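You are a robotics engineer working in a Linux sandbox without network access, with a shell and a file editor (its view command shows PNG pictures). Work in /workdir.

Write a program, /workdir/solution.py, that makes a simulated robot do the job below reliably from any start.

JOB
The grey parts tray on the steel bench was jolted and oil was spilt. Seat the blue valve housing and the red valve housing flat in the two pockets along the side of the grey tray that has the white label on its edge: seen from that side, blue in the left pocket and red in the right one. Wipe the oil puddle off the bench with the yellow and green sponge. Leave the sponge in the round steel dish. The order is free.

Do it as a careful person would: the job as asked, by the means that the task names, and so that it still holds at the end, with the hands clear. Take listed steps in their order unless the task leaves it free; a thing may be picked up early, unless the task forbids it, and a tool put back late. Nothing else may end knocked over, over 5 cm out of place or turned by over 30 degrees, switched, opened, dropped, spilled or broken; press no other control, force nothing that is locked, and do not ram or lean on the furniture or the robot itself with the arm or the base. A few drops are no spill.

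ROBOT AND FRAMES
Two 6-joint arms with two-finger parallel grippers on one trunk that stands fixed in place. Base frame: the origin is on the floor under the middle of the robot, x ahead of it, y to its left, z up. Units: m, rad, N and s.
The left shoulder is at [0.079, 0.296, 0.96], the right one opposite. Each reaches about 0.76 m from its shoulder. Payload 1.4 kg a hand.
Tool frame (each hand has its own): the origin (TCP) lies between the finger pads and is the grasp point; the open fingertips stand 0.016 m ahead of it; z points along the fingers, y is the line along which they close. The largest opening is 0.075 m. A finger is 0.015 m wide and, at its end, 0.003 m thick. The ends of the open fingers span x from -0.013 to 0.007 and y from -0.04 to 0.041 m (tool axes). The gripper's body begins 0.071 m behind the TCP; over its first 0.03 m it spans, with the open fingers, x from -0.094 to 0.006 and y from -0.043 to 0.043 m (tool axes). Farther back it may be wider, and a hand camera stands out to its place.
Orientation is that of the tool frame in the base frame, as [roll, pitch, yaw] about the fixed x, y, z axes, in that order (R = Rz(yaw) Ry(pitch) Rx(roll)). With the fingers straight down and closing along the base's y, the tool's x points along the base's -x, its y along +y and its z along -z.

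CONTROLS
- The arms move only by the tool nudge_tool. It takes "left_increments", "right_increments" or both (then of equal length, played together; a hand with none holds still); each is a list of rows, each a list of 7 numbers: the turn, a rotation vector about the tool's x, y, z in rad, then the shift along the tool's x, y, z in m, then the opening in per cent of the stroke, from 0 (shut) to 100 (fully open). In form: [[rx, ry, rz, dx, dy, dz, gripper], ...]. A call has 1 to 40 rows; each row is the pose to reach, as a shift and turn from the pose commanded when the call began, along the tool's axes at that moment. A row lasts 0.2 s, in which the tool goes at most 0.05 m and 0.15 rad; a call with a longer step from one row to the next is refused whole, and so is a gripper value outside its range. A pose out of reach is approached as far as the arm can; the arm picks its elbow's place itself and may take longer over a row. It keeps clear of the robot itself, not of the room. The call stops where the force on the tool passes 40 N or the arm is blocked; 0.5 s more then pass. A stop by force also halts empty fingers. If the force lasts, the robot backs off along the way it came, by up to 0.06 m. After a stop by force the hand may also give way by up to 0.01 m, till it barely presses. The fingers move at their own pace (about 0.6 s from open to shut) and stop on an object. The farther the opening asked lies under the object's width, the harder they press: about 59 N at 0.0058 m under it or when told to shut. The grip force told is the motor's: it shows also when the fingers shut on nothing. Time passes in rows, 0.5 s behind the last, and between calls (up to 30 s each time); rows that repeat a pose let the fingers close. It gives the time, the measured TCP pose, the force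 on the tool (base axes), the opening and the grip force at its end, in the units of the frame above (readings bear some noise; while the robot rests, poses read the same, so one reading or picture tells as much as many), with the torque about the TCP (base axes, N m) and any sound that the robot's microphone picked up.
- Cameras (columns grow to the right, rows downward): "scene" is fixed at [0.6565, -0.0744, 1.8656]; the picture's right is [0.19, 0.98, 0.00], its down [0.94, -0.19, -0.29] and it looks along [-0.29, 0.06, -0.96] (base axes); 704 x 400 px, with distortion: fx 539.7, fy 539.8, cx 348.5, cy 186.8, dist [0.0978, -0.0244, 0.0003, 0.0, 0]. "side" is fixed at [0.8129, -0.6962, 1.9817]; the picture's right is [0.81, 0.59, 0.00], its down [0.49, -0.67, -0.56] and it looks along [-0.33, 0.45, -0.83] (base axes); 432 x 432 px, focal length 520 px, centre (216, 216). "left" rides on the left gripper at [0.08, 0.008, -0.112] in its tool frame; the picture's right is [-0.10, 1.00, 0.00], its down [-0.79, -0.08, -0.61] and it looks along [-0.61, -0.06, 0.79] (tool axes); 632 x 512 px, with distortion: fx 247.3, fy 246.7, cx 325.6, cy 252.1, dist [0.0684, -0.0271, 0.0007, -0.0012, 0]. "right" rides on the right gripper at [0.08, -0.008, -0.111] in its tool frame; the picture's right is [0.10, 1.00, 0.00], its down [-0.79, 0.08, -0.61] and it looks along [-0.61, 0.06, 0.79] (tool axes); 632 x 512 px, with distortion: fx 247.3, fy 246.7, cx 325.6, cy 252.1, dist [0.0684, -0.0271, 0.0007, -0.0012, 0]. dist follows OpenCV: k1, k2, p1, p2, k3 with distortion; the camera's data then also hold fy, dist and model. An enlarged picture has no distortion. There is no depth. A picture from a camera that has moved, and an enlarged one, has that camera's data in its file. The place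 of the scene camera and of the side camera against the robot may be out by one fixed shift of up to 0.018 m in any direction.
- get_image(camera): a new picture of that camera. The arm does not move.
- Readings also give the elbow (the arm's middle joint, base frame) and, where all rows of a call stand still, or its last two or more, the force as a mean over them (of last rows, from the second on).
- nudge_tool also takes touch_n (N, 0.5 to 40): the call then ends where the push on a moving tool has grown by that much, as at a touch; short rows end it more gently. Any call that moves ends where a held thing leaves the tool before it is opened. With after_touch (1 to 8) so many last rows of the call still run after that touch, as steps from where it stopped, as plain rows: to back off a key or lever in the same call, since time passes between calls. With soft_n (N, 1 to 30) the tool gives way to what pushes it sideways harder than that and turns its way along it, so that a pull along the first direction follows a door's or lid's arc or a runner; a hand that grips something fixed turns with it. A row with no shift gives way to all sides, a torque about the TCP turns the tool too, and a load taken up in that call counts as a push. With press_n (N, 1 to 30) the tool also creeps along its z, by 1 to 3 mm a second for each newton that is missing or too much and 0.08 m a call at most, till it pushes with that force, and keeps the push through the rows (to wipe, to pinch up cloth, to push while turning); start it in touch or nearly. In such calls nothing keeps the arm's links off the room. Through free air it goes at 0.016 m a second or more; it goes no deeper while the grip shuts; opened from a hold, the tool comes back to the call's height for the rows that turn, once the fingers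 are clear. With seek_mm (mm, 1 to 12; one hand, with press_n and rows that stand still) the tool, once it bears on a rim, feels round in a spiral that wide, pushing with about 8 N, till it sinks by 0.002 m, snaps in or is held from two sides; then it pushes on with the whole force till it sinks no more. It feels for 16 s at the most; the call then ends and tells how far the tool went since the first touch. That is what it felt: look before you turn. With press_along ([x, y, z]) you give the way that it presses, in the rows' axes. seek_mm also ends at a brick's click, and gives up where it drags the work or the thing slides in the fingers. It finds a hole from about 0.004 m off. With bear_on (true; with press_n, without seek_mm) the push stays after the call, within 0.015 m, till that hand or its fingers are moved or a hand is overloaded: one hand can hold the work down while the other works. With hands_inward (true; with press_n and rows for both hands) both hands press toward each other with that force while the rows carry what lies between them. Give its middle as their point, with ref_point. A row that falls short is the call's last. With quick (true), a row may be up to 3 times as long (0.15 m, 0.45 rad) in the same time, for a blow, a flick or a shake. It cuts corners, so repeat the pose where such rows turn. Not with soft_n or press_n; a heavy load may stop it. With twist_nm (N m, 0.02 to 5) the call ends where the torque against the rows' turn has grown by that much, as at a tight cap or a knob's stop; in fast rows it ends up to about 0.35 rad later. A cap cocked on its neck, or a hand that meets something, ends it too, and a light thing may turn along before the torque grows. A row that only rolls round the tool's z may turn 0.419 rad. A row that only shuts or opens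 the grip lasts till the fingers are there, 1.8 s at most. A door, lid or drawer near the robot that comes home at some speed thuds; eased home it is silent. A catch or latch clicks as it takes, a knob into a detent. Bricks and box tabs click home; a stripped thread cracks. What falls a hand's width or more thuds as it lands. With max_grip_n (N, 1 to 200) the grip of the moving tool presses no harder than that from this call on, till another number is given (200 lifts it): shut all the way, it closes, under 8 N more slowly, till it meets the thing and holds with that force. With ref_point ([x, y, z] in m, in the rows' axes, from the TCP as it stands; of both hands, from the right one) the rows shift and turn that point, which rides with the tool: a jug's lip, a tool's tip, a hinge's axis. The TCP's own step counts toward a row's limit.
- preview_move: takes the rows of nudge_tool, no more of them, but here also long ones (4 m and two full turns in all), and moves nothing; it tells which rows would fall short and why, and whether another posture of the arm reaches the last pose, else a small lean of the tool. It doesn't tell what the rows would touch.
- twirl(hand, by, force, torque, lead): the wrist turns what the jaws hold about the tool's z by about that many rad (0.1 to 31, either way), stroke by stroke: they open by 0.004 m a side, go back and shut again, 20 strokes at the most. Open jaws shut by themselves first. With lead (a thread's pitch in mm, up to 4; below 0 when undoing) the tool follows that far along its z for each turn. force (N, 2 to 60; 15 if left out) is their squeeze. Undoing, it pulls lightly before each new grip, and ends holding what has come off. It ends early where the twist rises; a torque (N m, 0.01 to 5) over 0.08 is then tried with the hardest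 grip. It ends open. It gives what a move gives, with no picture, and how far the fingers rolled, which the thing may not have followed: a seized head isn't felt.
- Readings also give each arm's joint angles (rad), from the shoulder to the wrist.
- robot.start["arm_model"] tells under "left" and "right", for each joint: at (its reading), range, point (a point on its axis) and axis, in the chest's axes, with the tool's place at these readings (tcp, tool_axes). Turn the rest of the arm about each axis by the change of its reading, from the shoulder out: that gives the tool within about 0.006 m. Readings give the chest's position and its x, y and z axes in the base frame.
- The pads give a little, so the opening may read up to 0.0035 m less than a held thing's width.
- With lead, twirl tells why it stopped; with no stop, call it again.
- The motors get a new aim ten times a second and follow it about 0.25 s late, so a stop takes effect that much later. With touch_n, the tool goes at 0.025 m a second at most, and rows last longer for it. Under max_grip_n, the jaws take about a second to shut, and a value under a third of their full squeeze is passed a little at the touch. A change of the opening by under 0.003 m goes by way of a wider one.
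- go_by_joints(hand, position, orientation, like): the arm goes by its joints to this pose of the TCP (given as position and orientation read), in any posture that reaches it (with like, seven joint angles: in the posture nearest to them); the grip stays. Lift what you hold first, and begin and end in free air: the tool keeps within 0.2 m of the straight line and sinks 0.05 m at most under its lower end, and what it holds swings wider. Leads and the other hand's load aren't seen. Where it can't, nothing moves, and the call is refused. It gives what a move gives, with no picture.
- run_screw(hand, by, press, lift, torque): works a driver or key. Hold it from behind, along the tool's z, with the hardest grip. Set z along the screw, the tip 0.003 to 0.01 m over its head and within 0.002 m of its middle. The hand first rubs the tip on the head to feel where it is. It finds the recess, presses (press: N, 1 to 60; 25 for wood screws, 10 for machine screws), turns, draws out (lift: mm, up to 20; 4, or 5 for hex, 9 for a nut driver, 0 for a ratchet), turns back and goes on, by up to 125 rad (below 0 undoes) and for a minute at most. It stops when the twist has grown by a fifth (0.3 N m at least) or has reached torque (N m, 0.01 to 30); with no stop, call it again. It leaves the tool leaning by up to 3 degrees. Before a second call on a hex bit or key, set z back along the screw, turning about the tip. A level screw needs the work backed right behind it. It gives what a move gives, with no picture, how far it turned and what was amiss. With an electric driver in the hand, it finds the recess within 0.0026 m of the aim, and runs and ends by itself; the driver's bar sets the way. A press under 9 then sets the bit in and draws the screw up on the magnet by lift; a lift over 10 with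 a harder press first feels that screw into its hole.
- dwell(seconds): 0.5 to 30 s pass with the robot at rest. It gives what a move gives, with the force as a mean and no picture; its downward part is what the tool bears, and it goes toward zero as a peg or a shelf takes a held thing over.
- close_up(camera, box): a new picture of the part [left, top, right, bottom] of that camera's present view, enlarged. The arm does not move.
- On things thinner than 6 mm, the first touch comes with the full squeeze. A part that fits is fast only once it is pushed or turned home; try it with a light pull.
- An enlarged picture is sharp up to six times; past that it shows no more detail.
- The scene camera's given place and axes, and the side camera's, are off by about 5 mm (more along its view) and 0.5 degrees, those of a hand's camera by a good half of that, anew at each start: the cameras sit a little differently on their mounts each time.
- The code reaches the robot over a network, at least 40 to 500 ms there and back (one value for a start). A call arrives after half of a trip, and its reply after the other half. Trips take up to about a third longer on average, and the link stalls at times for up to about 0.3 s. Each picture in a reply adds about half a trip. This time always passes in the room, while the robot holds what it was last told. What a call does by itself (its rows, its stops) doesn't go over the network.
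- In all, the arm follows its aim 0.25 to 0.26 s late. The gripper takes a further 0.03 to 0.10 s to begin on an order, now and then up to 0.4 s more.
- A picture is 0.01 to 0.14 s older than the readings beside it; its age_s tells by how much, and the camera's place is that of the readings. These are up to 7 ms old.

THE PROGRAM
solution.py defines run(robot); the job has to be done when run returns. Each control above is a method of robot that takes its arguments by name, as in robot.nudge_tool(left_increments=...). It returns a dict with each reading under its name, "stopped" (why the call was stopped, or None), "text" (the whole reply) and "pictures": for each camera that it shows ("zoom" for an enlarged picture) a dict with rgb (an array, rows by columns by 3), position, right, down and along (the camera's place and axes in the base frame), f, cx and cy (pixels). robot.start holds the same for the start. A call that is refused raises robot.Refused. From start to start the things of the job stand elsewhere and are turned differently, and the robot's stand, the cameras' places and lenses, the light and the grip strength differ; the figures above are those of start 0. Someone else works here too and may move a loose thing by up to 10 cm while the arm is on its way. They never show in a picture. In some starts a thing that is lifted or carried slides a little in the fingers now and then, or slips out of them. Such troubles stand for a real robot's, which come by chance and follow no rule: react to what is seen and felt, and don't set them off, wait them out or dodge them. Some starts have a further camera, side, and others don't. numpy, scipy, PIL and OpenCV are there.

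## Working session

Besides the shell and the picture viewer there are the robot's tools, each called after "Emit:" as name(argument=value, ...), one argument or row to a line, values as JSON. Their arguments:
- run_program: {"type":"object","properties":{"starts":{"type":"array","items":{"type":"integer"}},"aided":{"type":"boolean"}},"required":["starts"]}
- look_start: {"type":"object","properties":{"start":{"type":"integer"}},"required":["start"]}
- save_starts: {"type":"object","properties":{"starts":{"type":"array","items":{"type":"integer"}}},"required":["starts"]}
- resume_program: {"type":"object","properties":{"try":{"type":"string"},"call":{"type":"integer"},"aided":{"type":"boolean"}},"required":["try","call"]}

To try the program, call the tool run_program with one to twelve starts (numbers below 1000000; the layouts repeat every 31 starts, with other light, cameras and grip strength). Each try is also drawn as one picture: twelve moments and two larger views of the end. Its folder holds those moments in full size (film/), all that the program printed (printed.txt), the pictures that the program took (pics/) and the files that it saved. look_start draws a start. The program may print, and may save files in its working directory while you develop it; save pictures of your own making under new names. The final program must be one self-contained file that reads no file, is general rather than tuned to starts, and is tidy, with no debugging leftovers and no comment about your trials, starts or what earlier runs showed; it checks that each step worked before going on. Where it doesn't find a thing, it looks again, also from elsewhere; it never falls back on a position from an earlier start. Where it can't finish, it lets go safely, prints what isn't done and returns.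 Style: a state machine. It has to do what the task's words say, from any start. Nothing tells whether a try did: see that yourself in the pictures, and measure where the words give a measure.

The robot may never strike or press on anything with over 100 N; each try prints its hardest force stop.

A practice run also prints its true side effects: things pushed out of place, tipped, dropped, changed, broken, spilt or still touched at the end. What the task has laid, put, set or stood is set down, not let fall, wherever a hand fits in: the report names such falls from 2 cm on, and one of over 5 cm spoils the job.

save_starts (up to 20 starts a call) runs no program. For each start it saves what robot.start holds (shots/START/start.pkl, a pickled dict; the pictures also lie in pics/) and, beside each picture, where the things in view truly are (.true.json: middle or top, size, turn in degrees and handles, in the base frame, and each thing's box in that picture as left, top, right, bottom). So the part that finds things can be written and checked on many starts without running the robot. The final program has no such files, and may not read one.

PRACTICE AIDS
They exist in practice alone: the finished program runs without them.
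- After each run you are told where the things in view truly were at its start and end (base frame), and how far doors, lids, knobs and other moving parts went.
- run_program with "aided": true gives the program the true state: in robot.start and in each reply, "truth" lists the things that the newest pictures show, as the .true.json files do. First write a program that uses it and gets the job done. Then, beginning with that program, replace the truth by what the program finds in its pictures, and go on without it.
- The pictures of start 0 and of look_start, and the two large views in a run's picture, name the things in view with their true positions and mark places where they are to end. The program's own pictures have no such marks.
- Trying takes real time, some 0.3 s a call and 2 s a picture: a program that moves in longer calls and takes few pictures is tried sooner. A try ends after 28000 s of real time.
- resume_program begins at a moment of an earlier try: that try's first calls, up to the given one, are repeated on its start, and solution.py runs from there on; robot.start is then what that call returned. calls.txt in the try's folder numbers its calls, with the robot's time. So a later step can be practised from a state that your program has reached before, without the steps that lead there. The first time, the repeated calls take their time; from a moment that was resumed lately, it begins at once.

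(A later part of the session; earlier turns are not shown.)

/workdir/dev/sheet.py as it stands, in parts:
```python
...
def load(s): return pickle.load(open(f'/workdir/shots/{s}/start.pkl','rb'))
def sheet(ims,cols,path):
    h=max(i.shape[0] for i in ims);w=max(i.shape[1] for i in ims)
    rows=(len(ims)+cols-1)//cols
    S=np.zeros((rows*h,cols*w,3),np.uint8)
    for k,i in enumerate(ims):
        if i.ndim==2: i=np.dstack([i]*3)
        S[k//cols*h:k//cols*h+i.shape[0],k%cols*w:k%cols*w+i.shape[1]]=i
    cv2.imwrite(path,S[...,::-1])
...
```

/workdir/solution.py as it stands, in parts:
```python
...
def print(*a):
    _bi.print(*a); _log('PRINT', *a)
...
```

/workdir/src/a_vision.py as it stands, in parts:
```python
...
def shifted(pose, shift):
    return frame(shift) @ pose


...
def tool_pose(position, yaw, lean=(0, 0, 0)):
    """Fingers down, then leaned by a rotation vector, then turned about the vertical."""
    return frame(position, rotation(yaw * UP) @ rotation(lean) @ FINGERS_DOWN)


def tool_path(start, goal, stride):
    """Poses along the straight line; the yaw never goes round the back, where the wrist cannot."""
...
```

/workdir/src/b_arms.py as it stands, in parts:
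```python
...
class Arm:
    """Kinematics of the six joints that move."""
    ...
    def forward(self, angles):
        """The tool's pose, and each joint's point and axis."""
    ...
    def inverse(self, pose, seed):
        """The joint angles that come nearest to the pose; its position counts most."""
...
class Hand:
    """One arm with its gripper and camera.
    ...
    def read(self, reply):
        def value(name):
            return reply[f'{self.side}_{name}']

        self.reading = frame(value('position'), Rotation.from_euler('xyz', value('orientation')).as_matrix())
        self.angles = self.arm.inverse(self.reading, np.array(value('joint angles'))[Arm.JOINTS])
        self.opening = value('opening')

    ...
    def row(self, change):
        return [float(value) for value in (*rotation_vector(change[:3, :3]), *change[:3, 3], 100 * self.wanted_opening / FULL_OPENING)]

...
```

View /workdir/runs/008_start7/film.png

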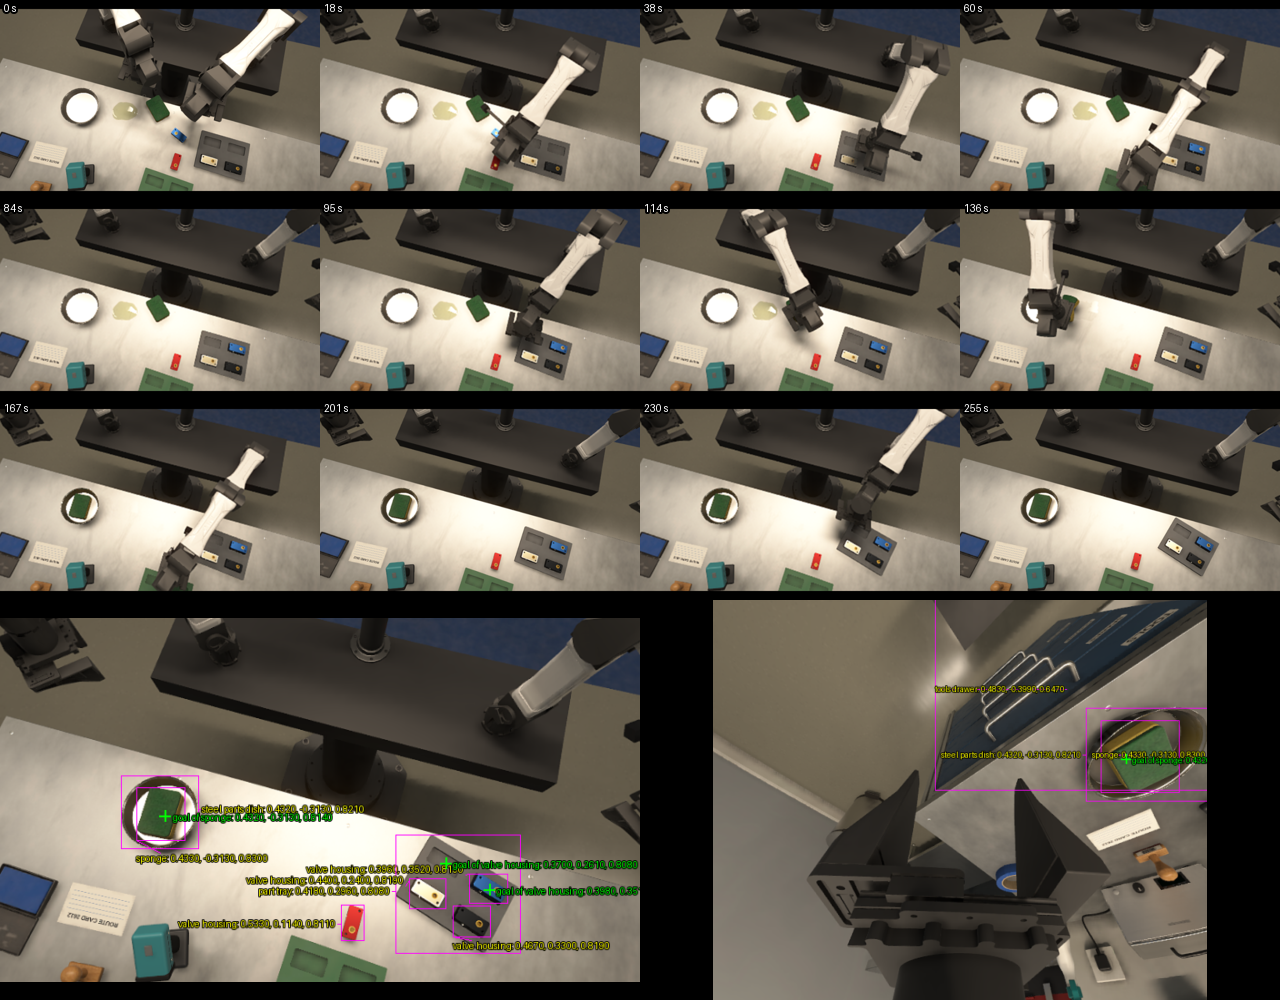

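```bash
cd /workdir; grep -h band runs/007_*/printed.txt; cat src/a_vision.py src/b_arms.py > solution.py; cat >> solution.py <<'E'

import pickle
def run(robot):
    rng=np.random.default_rng(0); out=[]
    h=Hand(robot,'left'); A=h.arm
    cmd=h.reading.copy()
    def go(poses,tag):
        nonlocal cmd
        rows=[h.row(inv(cmd)@p) for p in poses]; r=robot.nudge_tool(left_increments=rows); h.read(r); cmd=poses[-1]
        out.append((tag,len(rows),A.inverse(cmd,h.angles),h.angles.copy(),np.array(r['left_joint angles'])[A.JOINTS],r['stopped']))
    go(tool_path(cmd,tool_pose((0.47,0.3,0.92),np.pi/2),0.03)[1:],'go')
    q0=A.inverse(cmd,h.angles); q=q0.copy()
    for n in(1,3):
        for k in range(26):
            qn=q0+rng.uniform(-1,1,6)*np.array([8,20,14,9,11,10])/1000
            go([A.forward(x)[0] for x in np.linspace(q,qn,n+1)[1:]],'s'); q=qn
    go(tool_path(cmd,tool_pose((0.5,0.12,0.9),-0.3,(0,-0.15,0)),0.03)[1:],'go')
    for k in range(10):
        g=shifted(cmd,(0.006,-0.002,0)); pv=robot.preview_move(left_increments=[h.row(inv(cmd)@g)]); go([g],'far')
        print(k,h.angles.round(3),out[-1][4],((h.reading-cmd)[:3,3]*1000).round(1),out[-1][5],pv['text'][:150])
    pickle.dump(out,open('servo.pkl','wb'))
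E
```

```text
   band [ 2.2 11.2  7.   1.2  5.3  3.1] [ 4.5 13.4  8.7  5.4  7.7  8.7]
   band [ 1.5 15.5  6.3  4.5  4.9  2.6] [ 3.2 14.5  5.8  4.7  6.2  4.1]
   band [ 4.9 12.8  8.9  4.7  7.   5.5] [5.5 8.8 3.3 2.1 4.9 4.9]
   band [ 2.3 19.   9.5 10.1  5.7  2.6] [ 6.  15.9  7.1  7.  10.2  5.5]
   band [3.5 9.  7.  5.6 4.1 3.4] [ 7.1 11.6  7.4  4.7  7.   6.9]
   band [ 1.5 15.7  4.3  3.7  3.6  2.6] [ 3.8 14.6  4.6  3.2  3.   2.6]
   band [2.8 9.6 5.3 3.5 5.5 3.3] [ 5.9 12.8  7.   2.6  8.6  9.5]
   band [ 0.7 15.4  5.9  2.8  8.   5.2] [ 6.4 19.7 11.3  9.8  7.8  8.1]
   band [ 3.9 11.7  9.3  5.   5.8  4.4] [4.5 9.1 3.5 0.2 6.7 7. ]
   band [ 0.9 17.  12.8  7.1  6.4  4.1] [ 3.4 14.8  5.   5.   6.6  3.6]
   band [ 2.2 12.2  7.5  3.   4.5  3. ] [ 5.1 12.2  6.8  2.8  5.1  7.4]
   band [ 2.8 18.2  1.3  4.7  5.9  3.4] [ 4.6 20.7 17.7 13.7  7.8  9.1]
   band [ 4.1 12.6  8.6  2.3  8.3  6. ] [ 4.9 10.6  7.1  5.4  9.2  7.9]
   band [ 0.4 16.3  4.9  3.4  7.4  4.8] [ 1.7 15.7  9.1  6.9  4.3  5.4]
   band [ 5.1 12.2 13.3  8.4  7.6  5.4] [ 4.7 11.4  9.   6.3 10.1  4.7]
   band [ 4.7 16.1  7.6  6.5  6.1  8.9] [ 7.4 18.9 16.9 11.9  9.   7.6]
```

Emit:
run_program(
  starts=[3,7,0,12],
)

```text
start 3: the program ran to its end; ended at 87 s after 74 calls; force stops 0; side effects: sponge was laid on the spill, not wiped over it; picture: runs/009_start3/film.png
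truly, at the start (base frame, m): valve housing middle [0.405, 0.153, 0.811], turned -2.0 degrees; grey tray first pocket top [0.424, 0.377, 0.808], turned -90.0 degrees; valve housing middle [0.504, 0.136, 0.811], turned -69.0 degrees; grey tray second pocket top [0.424, 0.283, 0.808], turned -90.0 degrees; sponge middle [0.363, 0.069, 0.816]; screw dish top [0.405, -0.389, 0.814], turned 100.0 degrees; part tray middle [0.46, 0.33, 0.808], turned -90.0 degrees; valve housing middle [0.496, 0.283, 0.819], turned -90.0 degrees; valve housing middle [0.496, 0.377, 0.819], turned -90.0 degrees; steel parts dish middle [0.405, -0.389, 0.821], turned 100.0 degrees; part tray middle [0.662, 0.15, 0.808], turned -92.0 degrees; dust plug middle [0.698, 0.209, 0.835], turned -92.0 degrees; code reader middle [0.674, -0.149, 0.883], turned -160.0 degrees; valve housing middle [0.7, 0.196, 0.819], turned -92.0 degrees; dust plug middle [0.695, 0.115, 0.835], turned -92.0 degrees
truly, at the end (base frame, m): valve housing middle [0.405, 0.153, 0.811], turned -2.0 degrees; grey tray first pocket top [0.424, 0.377, 0.808], turned -90.0 degrees; valve housing middle [0.504, 0.136, 0.811], turned -69.0 degrees; grey tray second pocket top [0.424, 0.283, 0.808], turned -90.0 degrees; sponge middle [0.363, 0.069, 0.816]; screw dish top [0.405, -0.389, 0.814], turned 100.0 degrees; part tray middle [0.662, 0.15, 0.808], turned -92.0 degrees; valve housing middle [0.496, 0.283, 0.819], turned -90.0 degrees; dust plug middle [0.695, 0.115, 0.835], turned -92.0 degrees; valve housing middle [0.696, 0.102, 0.819], turned -92.0 degrees; dust plug middle [0.698, 0.209, 0.835], turned -92.0 degrees; valve housing middle [0.7, 0.196, 0.819], turned -92.0 degrees; part tray middle [0.46,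 0.33, 0.808], turned -90.0 degrees; valve housing middle [0.496, 0.377, 0.819], turned -90.0 degrees; code reader middle [0.674, -0.149, 0.883], turned -160.0 degrees; steel parts dish middle [0.405, -0.389, 0.821], turned 100.0 degrees
truly, parts that move: cell lamp switch turns from 0 (shut) to 90 (open) degrees: 90 at the start, 90 to 90 on the way, 90 at the end; start button slides from 0 (shut) to 4 (open) mm: -0 at the start, -0 to -0 on the way, -0 at the end
0 [0.382 0.959 0.708 1.315 1.589 0.089] [0.382 0.962 0.702 1.318 1.588 0.089] [-0.1  1.9  3.5] None every row is in reach
1 [0.382 1.024 0.588 1.373 1.588 0.088] [0.382 1.026 0.585 1.374 1.588 0.089] [-0.3  1.4  2.8] None every row is in reach
2 [0.382 1.124 0.373 1.413 1.588 0.088] [0.382 1.122 0.377 1.41  1.588 0.087] [15.7 -5.3  7.8] None every row is in reach
3 [0.382 1.158 0.331 1.396 1.588 0.088] [0.382 1.183 0.278 1.422 1.588 0.087] [18.3 -6.9  2.3] None left hand would fall short: row 1 (row 1: joint 4 at its end (1 is at the shoulder); short by 0.005 m and 0.0 rad; no clear posture reaches the last p
4 [0.381 1.184 0.314 1.428 1.584 0.086] [0.38  1.216 0.25  1.461 1.585 0.086] [ 6.1 -2.3 -7.1] None left hand would fall short: row 1 (row 1: joint 4 at its end (1 is at the shoulder); short by 0.005 m and 0.0 rad; no clear posture reaches the last p
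5 [0.382 1.218 0.273 1.471 1.587 0.084] [0.382 1.232 0.246 1.485 1.585 0.084] [ -5.8   2.  -13.9] None left hand would fall short: row 1 (row 1: joint 4 at its end (1 is at the shoulder); short by 0.005 m and 0.0 rad; no clear posture reaches the last p
6 [0.38  1.21  0.29  1.469 1.585 0.083] [0.38  1.234 0.243 1.492 1.585 0.082] [-13.2   5.1 -14.2] None left hand would fall short: row 1 (row 1: joint 4 at its end (1 is at the shoulder); short by 0.005 m and 0.0 rad; no clear posture reaches the last p
7 [0.379 1.234 0.235 1.507 1.584 0.082] [0.38  1.234 0.232 1.508 1.585 0.082] [-20.9   8.2 -12.3] None left hand would fall short: row 1 (row 1: joint 4 at its end (1 is at the shoulder); short by 0.006 m and 0.0 rad; no clear posture reaches the last p
8 [0.38  1.205 0.293 1.483 1.584 0.082] [0.38  1.227 0.25  1.504 1.585 0.082] [-28.2  10.4 -12.2] None left hand would fall short: row 1 (row 1: the arm can't take that pose from this posture; short by 0.006 m and 0.0 rad; no clear posture reaches the l
9 [0.38  1.214 0.275 1.492 1.583 0.082] [0.38  1.225 0.253 1.503 1.585 0.082] [-34.   12.5 -12.3] None left hand would fall short: row 1 (row 1: the arm can't take that pose from this posture; short by 0.006 m and 0.0 rad; no clear posture reaches the l

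start 7: the program ran to its end; ended at 69 s after 74 calls; force stops 0; side effects: sponge was laid on the spill, not wiped over it; picture: runs/009_start7/film.png
truly, at the start (base frame, m): valve housing middle [0.434, 0.1, 0.811], turned 66.0 degrees; grey tray first pocket top [0.424, 0.327, 0.808], turned -90.0 degrees; valve housing middle [0.535, 0.114, 0.811], turned 177.0 degrees; grey tray second pocket top [0.424, 0.233, 0.808], turned -90.0 degrees; sponge middle [0.353, -0.011, 0.816]; screw dish top [0.432, -0.313, 0.814], turned 71.0 degrees; valve housing middle [0.496, 0.233, 0.819], turned -90.0 degrees; part tray middle [0.46, 0.28, 0.808], turned -90.0 degrees; valve housing middle [0.496, 0.327, 0.819], turned -90.0 degrees; steel parts dish middle [0.432, -0.313, 0.821], turned 71.0 degrees; part tray middle [0.662, 0.1, 0.808], turned -92.0 degrees; dust plug middle [0.698, 0.159, 0.835], turned -92.0 degrees; dust plug middle [0.695, 0.065, 0.835], turned -92.0 degrees; valve housing middle [0.7, 0.146, 0.819], turned -92.0 degrees; valve housing middle [0.696, 0.052, 0.819], turned -92.0 degrees; code reader middle [0.674, -0.199, 0.883], turned -160.0 degrees
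truly, at the end (base frame, m): valve housing middle [0.434, 0.1, 0.811], turned 66.0 degrees; grey tray first pocket top [0.424, 0.327, 0.808], turned -90.0 degrees; valve housing middle [0.535, 0.114, 0.811], turned 177.0 degrees; grey tray second pocket top [0.424, 0.233, 0.808], turned -90.0 degrees; sponge middle [0.353, -0.011, 0.816]; screw dish top [0.432, -0.313, 0.814], turned 71.0 degrees; valve housing middle [0.496, 0.233, 0.819], turned -90.0 degrees; part tray middle [0.662, 0.1, 0.808], turned -92.0 degrees; part tray middle [0.46, 0.28, 0.808], turned -90.0 degrees; dust plug middle [0.695, 0.065, 0.835], turned -92.0 degrees; dust plug middle [0.698, 0.159, 0.835], turned -92.0 degrees; valve housing middle [0.7, 0.146, 0.819], turned -92.0 degrees; valve housing middle [0.696, 0.052, 0.819], turned -92.0 degrees; valve housing middle [0.496, 0.327, 0.819], turned -90.0 degrees; steel parts dish middle [0.432, -0.313, 0.821], turned 71.0 degrees; code reader middle [0.674, -0.199, 0.883], turned -160.0 degrees
truly, parts that move: cell lamp switch turns from 0 (shut) to 90 (open) degrees: 90 at the start, 90 to 90 on the way, 90 at the end; start button slides from 0 (shut) to 4 (open) mm: -0 at the start, -0 to -0 on the way, -0 at the end; reset button slides from 0 (shut) to 4 (open) mm: -0 at the start, -0 to -0 on the way, -0 at the end
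0 [0.382 0.972 0.679 1.333 1.587 0.091] [0.382 0.972 0.679 1.333 1.587 0.091] [0.4 1.2 4.8] None every row is in reach
1 [0.381 1.044 0.542 1.396 1.587 0.09 ] [0.38  1.044 0.543 1.395 1.587 0.091] [1.6 1.  4.8] None every row is in reach
2 [0.381 1.145 0.349 1.486 1.586 0.09 ] [0.38  1.143 0.353 1.484 1.587 0.091] [1.5 0.6 3.2] None every row is in reach
3 [0.382 1.171 0.294 1.492 1.586 0.091] [0.382 1.182 0.272 1.503 1.587 0.091] [ 0.8 -0.2  3.9] None left hand would fall short: row 1 (row 1: joint 4 at its end (1 is at the shoulder); short by 0.005 m and 0.0 rad; no clear posture reaches the last p
4 [0.38  1.195 0.257 1.516 1.586 0.09 ] [0.38  1.192 0.264 1.513 1.587 0.091] [-6.2  3.   1.3] None left hand would fall short: row 1 (row 1: joint 4 at its end (1 is at the shoulder); short by 0.005 m and 0.0 rad; no clear posture reaches the last p
5 [0.381 1.198 0.279 1.516 1.587 0.089] [0.382 1.225 0.225 1.543 1.588 0.089] [-15.6   6.2  -5.4] None left hand would fall short: row 1 (row 1: joint 4 at its end (1 is at the shoulder); short by 0.006 m and 0.0 rad; no clear posture reaches the last p
6 [0.381 1.208 0.273 1.516 1.587 0.089] [0.38  1.229 0.232 1.539 1.587 0.089] [-21.3   8.2  -8.6] None left hand would fall short: row 1 (row 1: joint 4 at its end (1 is at the shoulder); short by 0.006 m and 0.0 rad; no clear posture reaches the last p
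7 [0.381 1.213 0.263 1.516 1.586 0.088] [0.38  1.229 0.232 1.532 1.587 0.089] [-26.2   9.7  -9. ] None left hand would fall short: row 1 (row 1: joint 4 at its end (1 is at the shoulder); short by 0.006 m and 0.0 rad; no clear posture reaches the last p
8 [0.381 1.213 0.263 1.516 1.586 0.088] [0.38  1.229 0.232 1.532 1.587 0.089] [-32.2  11.7  -9. ] None left hand would fall short: row 1 (row 1: the arm can't take that pose from this posture; short by 0.006 m and 0.0 rad; no clear posture reaches the l
9 [0.381 1.198 0.3   1.496 1.585 0.088] [0.38  1.227 0.241 1.527 1.587 0.089] [-38.3  13.7 -10.1] None left hand would fall short: row 1 (row 1: the arm can't take that pose from this posture; short by 0.006 m and 0.0 rad; no clear posture reaches the l

start 0: the program ran to its end; ended at 75 s after 74 calls; force stops 0; side effects: sponge was laid on the spill, not wiped over it; picture: runs/009_start0/film.png
truly, at the start (base frame, m): valve housing middle [0.395, 0.166, 0.811], turned 96.0 degrees; grey tray first pocket top [0.474, 0.377, 0.808], turned -90.0 degrees; valve housing middle [0.529, 0.125, 0.811], turned -106.0 degrees; grey tray second pocket top [0.474, 0.283, 0.808], turned -90.0 degrees; sponge middle [0.557, 0.019, 0.816]; screw dish top [0.523, -0.407, 0.814], turned -76.0 degrees; part tray middle [0.51, 0.33, 0.808], turned -90.0 degrees; valve housing middle [0.546, 0.283, 0.819], turned -90.0 degrees; valve housing middle [0.546, 0.377, 0.819], turned -90.0 degrees; part tray middle [0.712, 0.15, 0.808], turned -92.0 degrees
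truly, at the end (base frame, m): valve housing middle [0.395, 0.166, 0.811], turned 96.0 degrees; grey tray first pocket top [0.474, 0.377, 0.808], turned -90.0 degrees; valve housing middle [0.529, 0.125, 0.811], turned -106.0 degrees; grey tray second pocket top [0.474, 0.283, 0.808], turned -90.0 degrees; sponge middle [0.557, 0.019, 0.816]; screw dish top [0.523, -0.407, 0.814], turned -76.0 degrees; valve housing middle [0.546, 0.283, 0.819], turned -90.0 degrees; part tray middle [0.712, 0.15, 0.808], turned -92.0 degrees; dust plug middle [0.745, 0.115, 0.835], turned -92.0 degrees; valve housing middle [0.746, 0.102, 0.819], turned -92.0 degrees; part tray middle [0.51, 0.33, 0.808], turned -90.0 degrees; dust plug middle [0.748, 0.209, 0.835], turned -92.0 degrees; valve housing middle [0.75, 0.196, 0.819], turned -92.0 degrees; valve housing middle [0.546, 0.377, 0.819], turned -90.0 degrees; code reader middle [0.724, -0.149, 0.883], turned -160.0 degrees
truly, parts that move: cell lamp switch turns from 0 (shut) to 90 (open) degrees: 90 at the start, 90 to 90 on the way, 90 at the end; start button slides from 0 (shut) to 4 (open) mm: -0 at the start, -0 to -0 on the way, -0 at the end
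0 [0.381 0.977 0.676 1.332 1.588 0.089] [0.38  0.977 0.675 1.332 1.588 0.089] [1.1 1.7 3. ] None every row is in reach
1 [0.381 1.049 0.534 1.404 1.588 0.089] [0.382 1.049 0.536 1.403 1.588 0.089] [0.8 1.3 4.3] None every row is in reach
2 [0.381 1.144 0.337 1.495 1.589 0.088] [0.38  1.147 0.333 1.497 1.588 0.089] [1.4 0.9 6.7] None every row is in reach
3 [0.382 1.173 0.291 1.516 1.589 0.089] [0.382 1.166 0.305 1.508 1.588 0.089] [-4.   2.3  3.9] None left hand would fall short: row 1 (row 1: joint 4 at its end (1 is at the shoulder); short by 0.005 m and 0.0 rad; no clear posture reaches the last p
4 [0.381 1.181 0.275 1.516 1.587 0.089] [0.382 1.18  0.278 1.515 1.588 0.089] [-8.1  3.5  3.7] None left hand would fall short: row 1 (row 1: joint 4 at its end (1 is at the shoulder); short by 0.005 m and 0.0 rad; no clear posture reaches the last p
5 [0.381 1.184 0.272 1.514 1.587 0.086] [0.382 1.185 0.267 1.517 1.588 0.087] [-13.3   5.3   3.3] None left hand would fall short: row 1 (row 1: joint 4 at its end (1 is at the shoulder); short by 0.005 m and 0.0 rad; no clear posture reaches the last p
6 [0.381 1.188 0.265 1.516 1.587 0.086] [0.382 1.189 0.265 1.515 1.588 0.087] [-19.    7.2   2.7] None left hand would fall short: row 1 (row 1: joint 4 at its end (1 is at the shoulder); short by 0.006 m and 0.0 rad; no clear posture reaches the last p
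7 [0.382 1.189 0.265 1.516 1.589 0.086] [0.382 1.192 0.258 1.518 1.588 0.086] [-24.9   9.2   2.6] None left hand would fall short: row 1 (row 1: joint 4 at its end (1 is at the shoulder); short by 0.006 m and 0.0 rad; no clear posture reaches the last p
8 [0.382 1.188 0.265 1.516 1.589 0.086] [0.382 1.192 0.258 1.518 1.588 0.086] [-30.9  11.4   2.7] None left hand would fall short: row 1 (row 1: the arm can't take that pose from this posture; short by 0.006 m and 0.0 rad; no clear posture reaches the l
9 [0.381 1.18  0.283 1.505 1.587 0.085] [0.382 1.189 0.265 1.515 1.588 0.086] [-36.7  13.3   2.3] None left hand would fall short: row 1 (row 1: the arm can't take that pose from this posture; short by 0.006 m and 0.0 rad; no clear posture reaches the l

start 12: the program ran to its end; ended at 86 s after 74 calls; force stops 0; side effects: sponge was laid on the spill, not wiped over it; picture: runs/009_start12/film.png
truly, at the start (base frame, m): valve housing middle [0.449, 0.1, 0.811], turned -9.0 degrees; grey tray first pocket top [0.474, 0.327, 0.808], turned -90.0 degrees; valve housing middle [0.536, 0.1, 0.811], turned -12.0 degrees; grey tray second pocket top [0.474, 0.233, 0.808], turned -90.0 degrees; sponge middle [0.618, -0.081, 0.816]; screw dish top [0.491, -0.351, 0.814], turned 166.0 degrees; part tray middle [0.51, 0.28, 0.808], turned -90.0 degrees; valve housing middle [0.546, 0.233, 0.819], turned -90.0 degrees; valve housing middle [0.546, 0.327, 0.819], turned -90.0 degrees; steel parts dish middle [0.491, -0.351, 0.821], turned 166.0 degrees
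truly, at the end (base frame, m): valve housing middle [0.449, 0.1, 0.811], turned -9.0 degrees; grey tray first pocket top [0.474, 0.327, 0.808], turned -90.0 degrees; valve housing middle [0.536, 0.1, 0.811], turned -12.0 degrees; grey tray second pocket top [0.474, 0.233, 0.808], turned -90.0 degrees; sponge middle [0.618, -0.081, 0.816]; screw dish top [0.491, -0.351, 0.814], turned 166.0 degrees; valve housing middle [0.546, 0.233, 0.819], turned -90.0 degrees; part tray middle [0.51, 0.28, 0.808], turned -90.0 degrees; part tray middle [0.712, 0.1, 0.808], turned -92.0 degrees; valve housing middle [0.546, 0.327, 0.819], turned -90.0 degrees; dust plug middle [0.745, 0.065, 0.835], turned -92.0 degrees; dust plug middle [0.748, 0.159, 0.835], turned -92.0 degrees; valve housing middle [0.75, 0.146, 0.819], turned -92.0 degrees; valve housing middle [0.746, 0.052, 0.819], turned -92.0 degrees; code reader middle [0.724, -0.199, 0.883], turned -160.0 degrees; steel parts dish middle [0.491, -0.351, 0.821], turned 166.0 degrees
truly, parts that move: cell lamp switch turns from 0 (shut) to 90 (open) degrees: 90 at the start, 90 to 90 on the way, 90 at the end; start button slides from 0 (shut) to 4 (open) mm: -0 at the start, -0 to -0 on the way, -0 at the end; reset button slides from 0 (shut) to 4 (open) mm: -0 at the start, -0 to -0 on the way, -0 at the end
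0 [0.378 0.971 0.682 1.332 1.586 0.088] [0.379 0.972 0.682 1.333 1.587 0.087] [0.5 2.9 4.4] None every row is in reach
1 [0.38  1.035 0.562 1.39  1.586 0.087] [0.38  1.031 0.569 1.386 1.587 0.087] [-0.2  2.1  4.1] None every row is in reach
2 [0.379 1.151 0.346 1.501 1.587 0.087] [0.38  1.145 0.356 1.496 1.587 0.087] [-1.5  2.6  1.6] None every row is in reach
3 [0.379 1.17  0.299 1.504 1.587 0.085] [0.379 1.171 0.297 1.506 1.587 0.084] [-2.1  2.8  3.3] None left hand would fall short: row 1 (row 1: joint 4 at its end (1 is at the shoulder); short by 0.005 m and 0.0 rad; no clear posture reaches the last p
4 [0.38  1.178 0.283 1.516 1.586 0.085] [0.379 1.178 0.284 1.515 1.587 0.086] [-9.   4.7  3. ] None left hand would fall short: row 1 (row 1: joint 4 at its end (1 is at the shoulder); short by 0.005 m and 0.0 rad; no clear posture reaches the last p
5 [0.38  1.186 0.278 1.507 1.587 0.083] [0.38  1.192 0.264 1.517 1.587 0.082] [-12.8   5.6   0.6] None left hand would fall short: row 1 (row 1: joint 4 at its end (1 is at the shoulder); short by 0.006 m and 0.0 rad; no clear posture reaches the last p
6 [0.38  1.192 0.259 1.516 1.587 0.083] [0.38  1.194 0.255 1.518 1.587 0.082] [-18.2   7.5   2.1] None left hand would fall short: row 1 (row 1: joint 4 at its end (1 is at the shoulder); short by 0.006 m and 0.0 rad; no clear posture reaches the last p
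7 [0.38  1.193 0.257 1.516 1.587 0.082] [0.38  1.194 0.255 1.517 1.587 0.082] [-23.9   9.6   2.4] None left hand would fall short: row 1 (row 1: joint 4 at its end (1 is at the shoulder); short by 0.006 m and 0.0 rad; no clear posture reaches the last p
8 [0.38  1.195 0.255 1.516 1.587 0.082] [0.38  1.196 0.255 1.517 1.587 0.082] [-29.8  11.5   1.7] None left hand would fall short: row 1 (row 1: the arm can't take that pose from this posture; short by 0.006 m and 0.0 rad; no clear posture reaches the l
9 [0.38  1.195 0.255 1.516 1.587 0.082] [0.38  1.196 0.255 1.517 1.587 0.082] [-35.8  13.4   1.8] None left hand would fall short: row 1 (row 1: joint 4 at its end (1 is at the shoulder); short by 0.006 m and 0.0 rad; no clear posture reaches the last p
```

```bash
cd /workdir; cat > dev/t_servo.py <<'E'
import pickle,numpy as np,cv2,sys
sys.path.insert(0,'/workdir/dev'); from sheet import sheet
np.set_printoptions(precision=1,suppress=True,linewidth=200)
ims=[]
for s in(3,7,0,12):
    D=[d for d in pickle.load(open(f'runs/009_start{s}/servo.pkl','rb'))][:53]
    C=np.array([d[2] for d in D])*1000;Q=np.array([d[3] for d in D])*1000;N=np.array([d[1] for d in D])[1:]
    X=C[1:]-Q[:-1]; Y=Q[1:]-Q[:-1]
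    for j in range(6):
        im=np.full((300,300,3),255,np.uint8); k=150/[20,45,35,22,25,25][j]
        cv2.line(im,(0,150),(300,150),(200,200,200));cv2.line(im,(150,0),(150,300),(200,200,200));cv2.line(im,(0,300),(300,0),(200,200,200))
        for t in range(-40,41,10): cv2.line(im,(int(150+t*k),146),(int(150+t*k),154),(0,0,0))
        for x,y,n in zip(X[:,j],Y[:,j],N): cv2.circle(im,(int(150+x*k),int(150-y*k)),3,(255,0,0) if n==1 else (0,0,255),-1)
        cv2.putText(im,f's{s} j{j}',(3,14),0,0.5,(0,0,0),1); ims.append(im)
sheet(ims,6,'view/a.png')
E
python3 dev/t_servo.py
```

```text
(no output)
```

View /workdir/view/a.png

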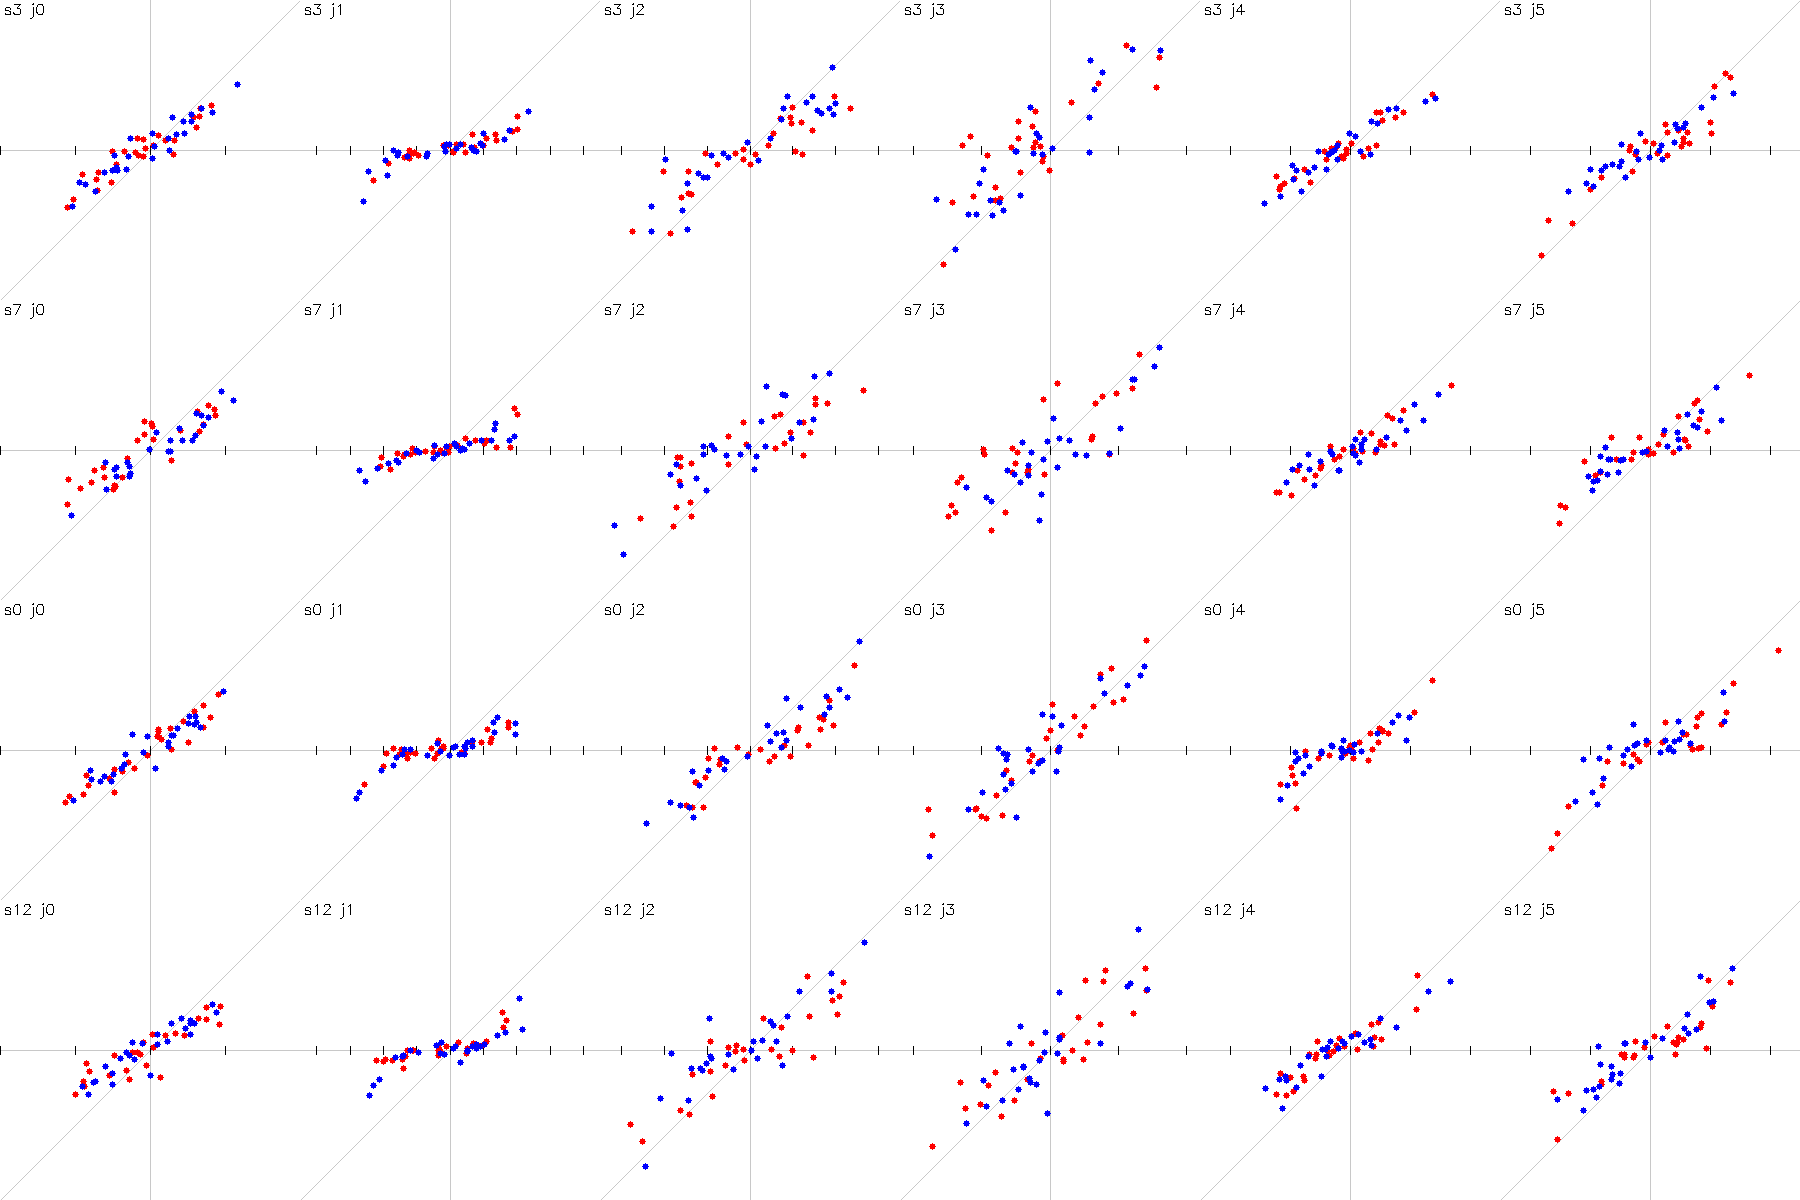

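```bash
cd /workdir; cat > dev/t_servo2.py <<'E'
import pickle,sys
sys.path[:0]=['/workdir/dev']; from core import *; from sheet import load
from scipy.optimize import least_squares
np.set_printoptions(precision=2,suppress=True,linewidth=200)
XS=[];YS=[];PR=[];YJ=[];SS=[]
for s in(3,7,0,12):
    D=[d for d in pickle.load(open(f'runs/009_start{s}/servo.pkl','rb'))][:53]
    C=np.array([d[2] for d in D])*1000;Q=np.array([d[3] for d in D])*1000;J=np.array([d[4] for d in D])*1000
    print('ik-joint std',(Q-J).std(0),'mean offset',(C-Q).mean(0))
    XS.append(C[1:]-Q[:-1]); YS.append(Q[1:]-Q[:-1]); PR.append(C[:-1]-Q[:-1])
X,Y,P=map(np.concatenate,(XS,YS,PR))
A=Arm(load(3),'left'); p,pts,ax=A.forward(Q[0]/1000); Jp=np.cross(ax,p[:3,3]-pts).T; print(Jp)
for name,F in(('X',X),('X,P',np.c_[X,P]),('X,P,dead',np.c_[X,P,np.sign(X)*np.maximum(abs(X)-[3,14,6,4,5,5],0)])):
    F=np.c_[F,np.ones(len(F))]; W=np.linalg.lstsq(F,Y,rcond=None)[0]; R=Y-F@W
    print(name,'res',R.std(0),'cart',(R@Jp.T).std(0)); print(W.T)
print('cart motion std',(Y@Jp.T).std(0))
E
python3 dev/t_servo2.py
```

```text
ik-joint std [0.67 0.84 1.1  0.97 0.79 0.94] mean offset [-0.84 -1.09 -0.36 -2.67 -1.42 -0.12]
ik-joint std [0.61 0.85 1.25 1.13 0.88 0.94] mean offset [-0.06 -2.29 -2.44 -0.63  0.31 -0.78]
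ik-joint std [0.68 0.93 1.36 1.17 0.95 1.04] mean offset [-0.34 -2.6   1.84 -1.55 -1.04  0.73]
ik-joint std [0.71 0.99 1.34 1.19 0.84 0.88] mean offset [-0.47 -1.68 -0.88 -0.22 -2.22 -0.75]
[[-0.   -0.04 -0.26 -0.24 -0.02  0.04]
 [-0.41 -0.   -0.03 -0.02  0.17 -0.  ]
 [-0.   -0.39 -0.25  0.   -0.04 -0.  ]]
X res [1.38 2.35 4.48 3.59 1.72 2.38] cart [0.8  0.56 1.07]
[[ 0.6   0.01 -0.   -0.02  0.    0.02  0.22]
 [ 0.03  0.29  0.02  0.02 -0.03 -0.01  0.77]
 [-0.03  0.04  0.61  0.03 -0.06  0.02  0.34]
 [ 0.09 -0.01 -0.    0.73 -0.07 -0.01  0.8 ]
 [ 0.03  0.   -0.01 -0.05  0.52  0.03  0.48]
 [ 0.09  0.01 -0.02 -0.   -0.    0.6   0.32]]
X,P res [1.17 2.28 4.27 3.4  1.68 2.36] cart [0.79 0.46 1.01]
[[ 0.55  0.   -0.   -0.03  0.01  0.03 -0.22  0.04 -0.03 -0.03 -0.01  0.01  0.14]
 [ 0.03  0.3   0.01 -0.   -0.04 -0.01 -0.15 -0.02  0.    0.02  0.15  0.07  0.84]
 [-0.03  0.04  0.63 -0.02 -0.06  0.05  0.07 -0.    0.    0.23  0.1  -0.26  0.66]
 [ 0.07 -0.01 -0.02  0.76 -0.05 -0.03 -0.18  0.02  0.01 -0.21 -0.    0.17  0.57]
 [ 0.03 -0.   -0.   -0.05  0.52  0.03  0.05  0.01 -0.02  0.01 -0.1   0.01  0.41]
 [ 0.08  0.01 -0.02 -0.02 -0.01  0.61 -0.06  0.01 -0.02  0.04  0.05  0.02  0.39]]
X,P,dead res [1.13 1.91 4.09 3.38 1.59 2.11] cart [0.74 0.45 0.91]
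[[ 0.44  0.   -0.05 -0.07  0.01  0.01 -0.22  0.04 -0.02 -0.03 -0.01  0.01  0.19 -0.01  0.08  0.08  0.04  0.03  0.15]
 [-0.05  0.18  0.1  -0.02  0.04  0.05 -0.12 -0.01  0.02  0.03  0.09  0.05  0.16  0.56 -0.16 -0.02 -0.18 -0.11  0.89]
 [-0.01  0.06  0.31 -0.15 -0.07  0.12  0.07 -0.    0.01  0.26  0.12 -0.26 -0.06 -0.09  0.51  0.23  0.07 -0.15  0.71]
 [-0.03 -0.04  0.02  0.72 -0.09 -0.04 -0.18  0.02  0.01 -0.22 -0.01  0.17  0.17  0.11 -0.05  0.06  0.1   0.02  0.56]
 [-0.13 -0.01 -0.   -0.09  0.38  0.02  0.03  0.01 -0.02  0.   -0.08  0.02  0.25  0.01 -0.    0.08  0.33  0.03  0.37]
 [-0.16 -0.02 -0.05 -0.04 -0.02  0.34 -0.01  0.02 -0.02 -0.    0.02  0.01  0.36  0.11  0.05  0.08  0.1   0.56  0.48]]
cart motion std [2.52 1.39 2.83]
```

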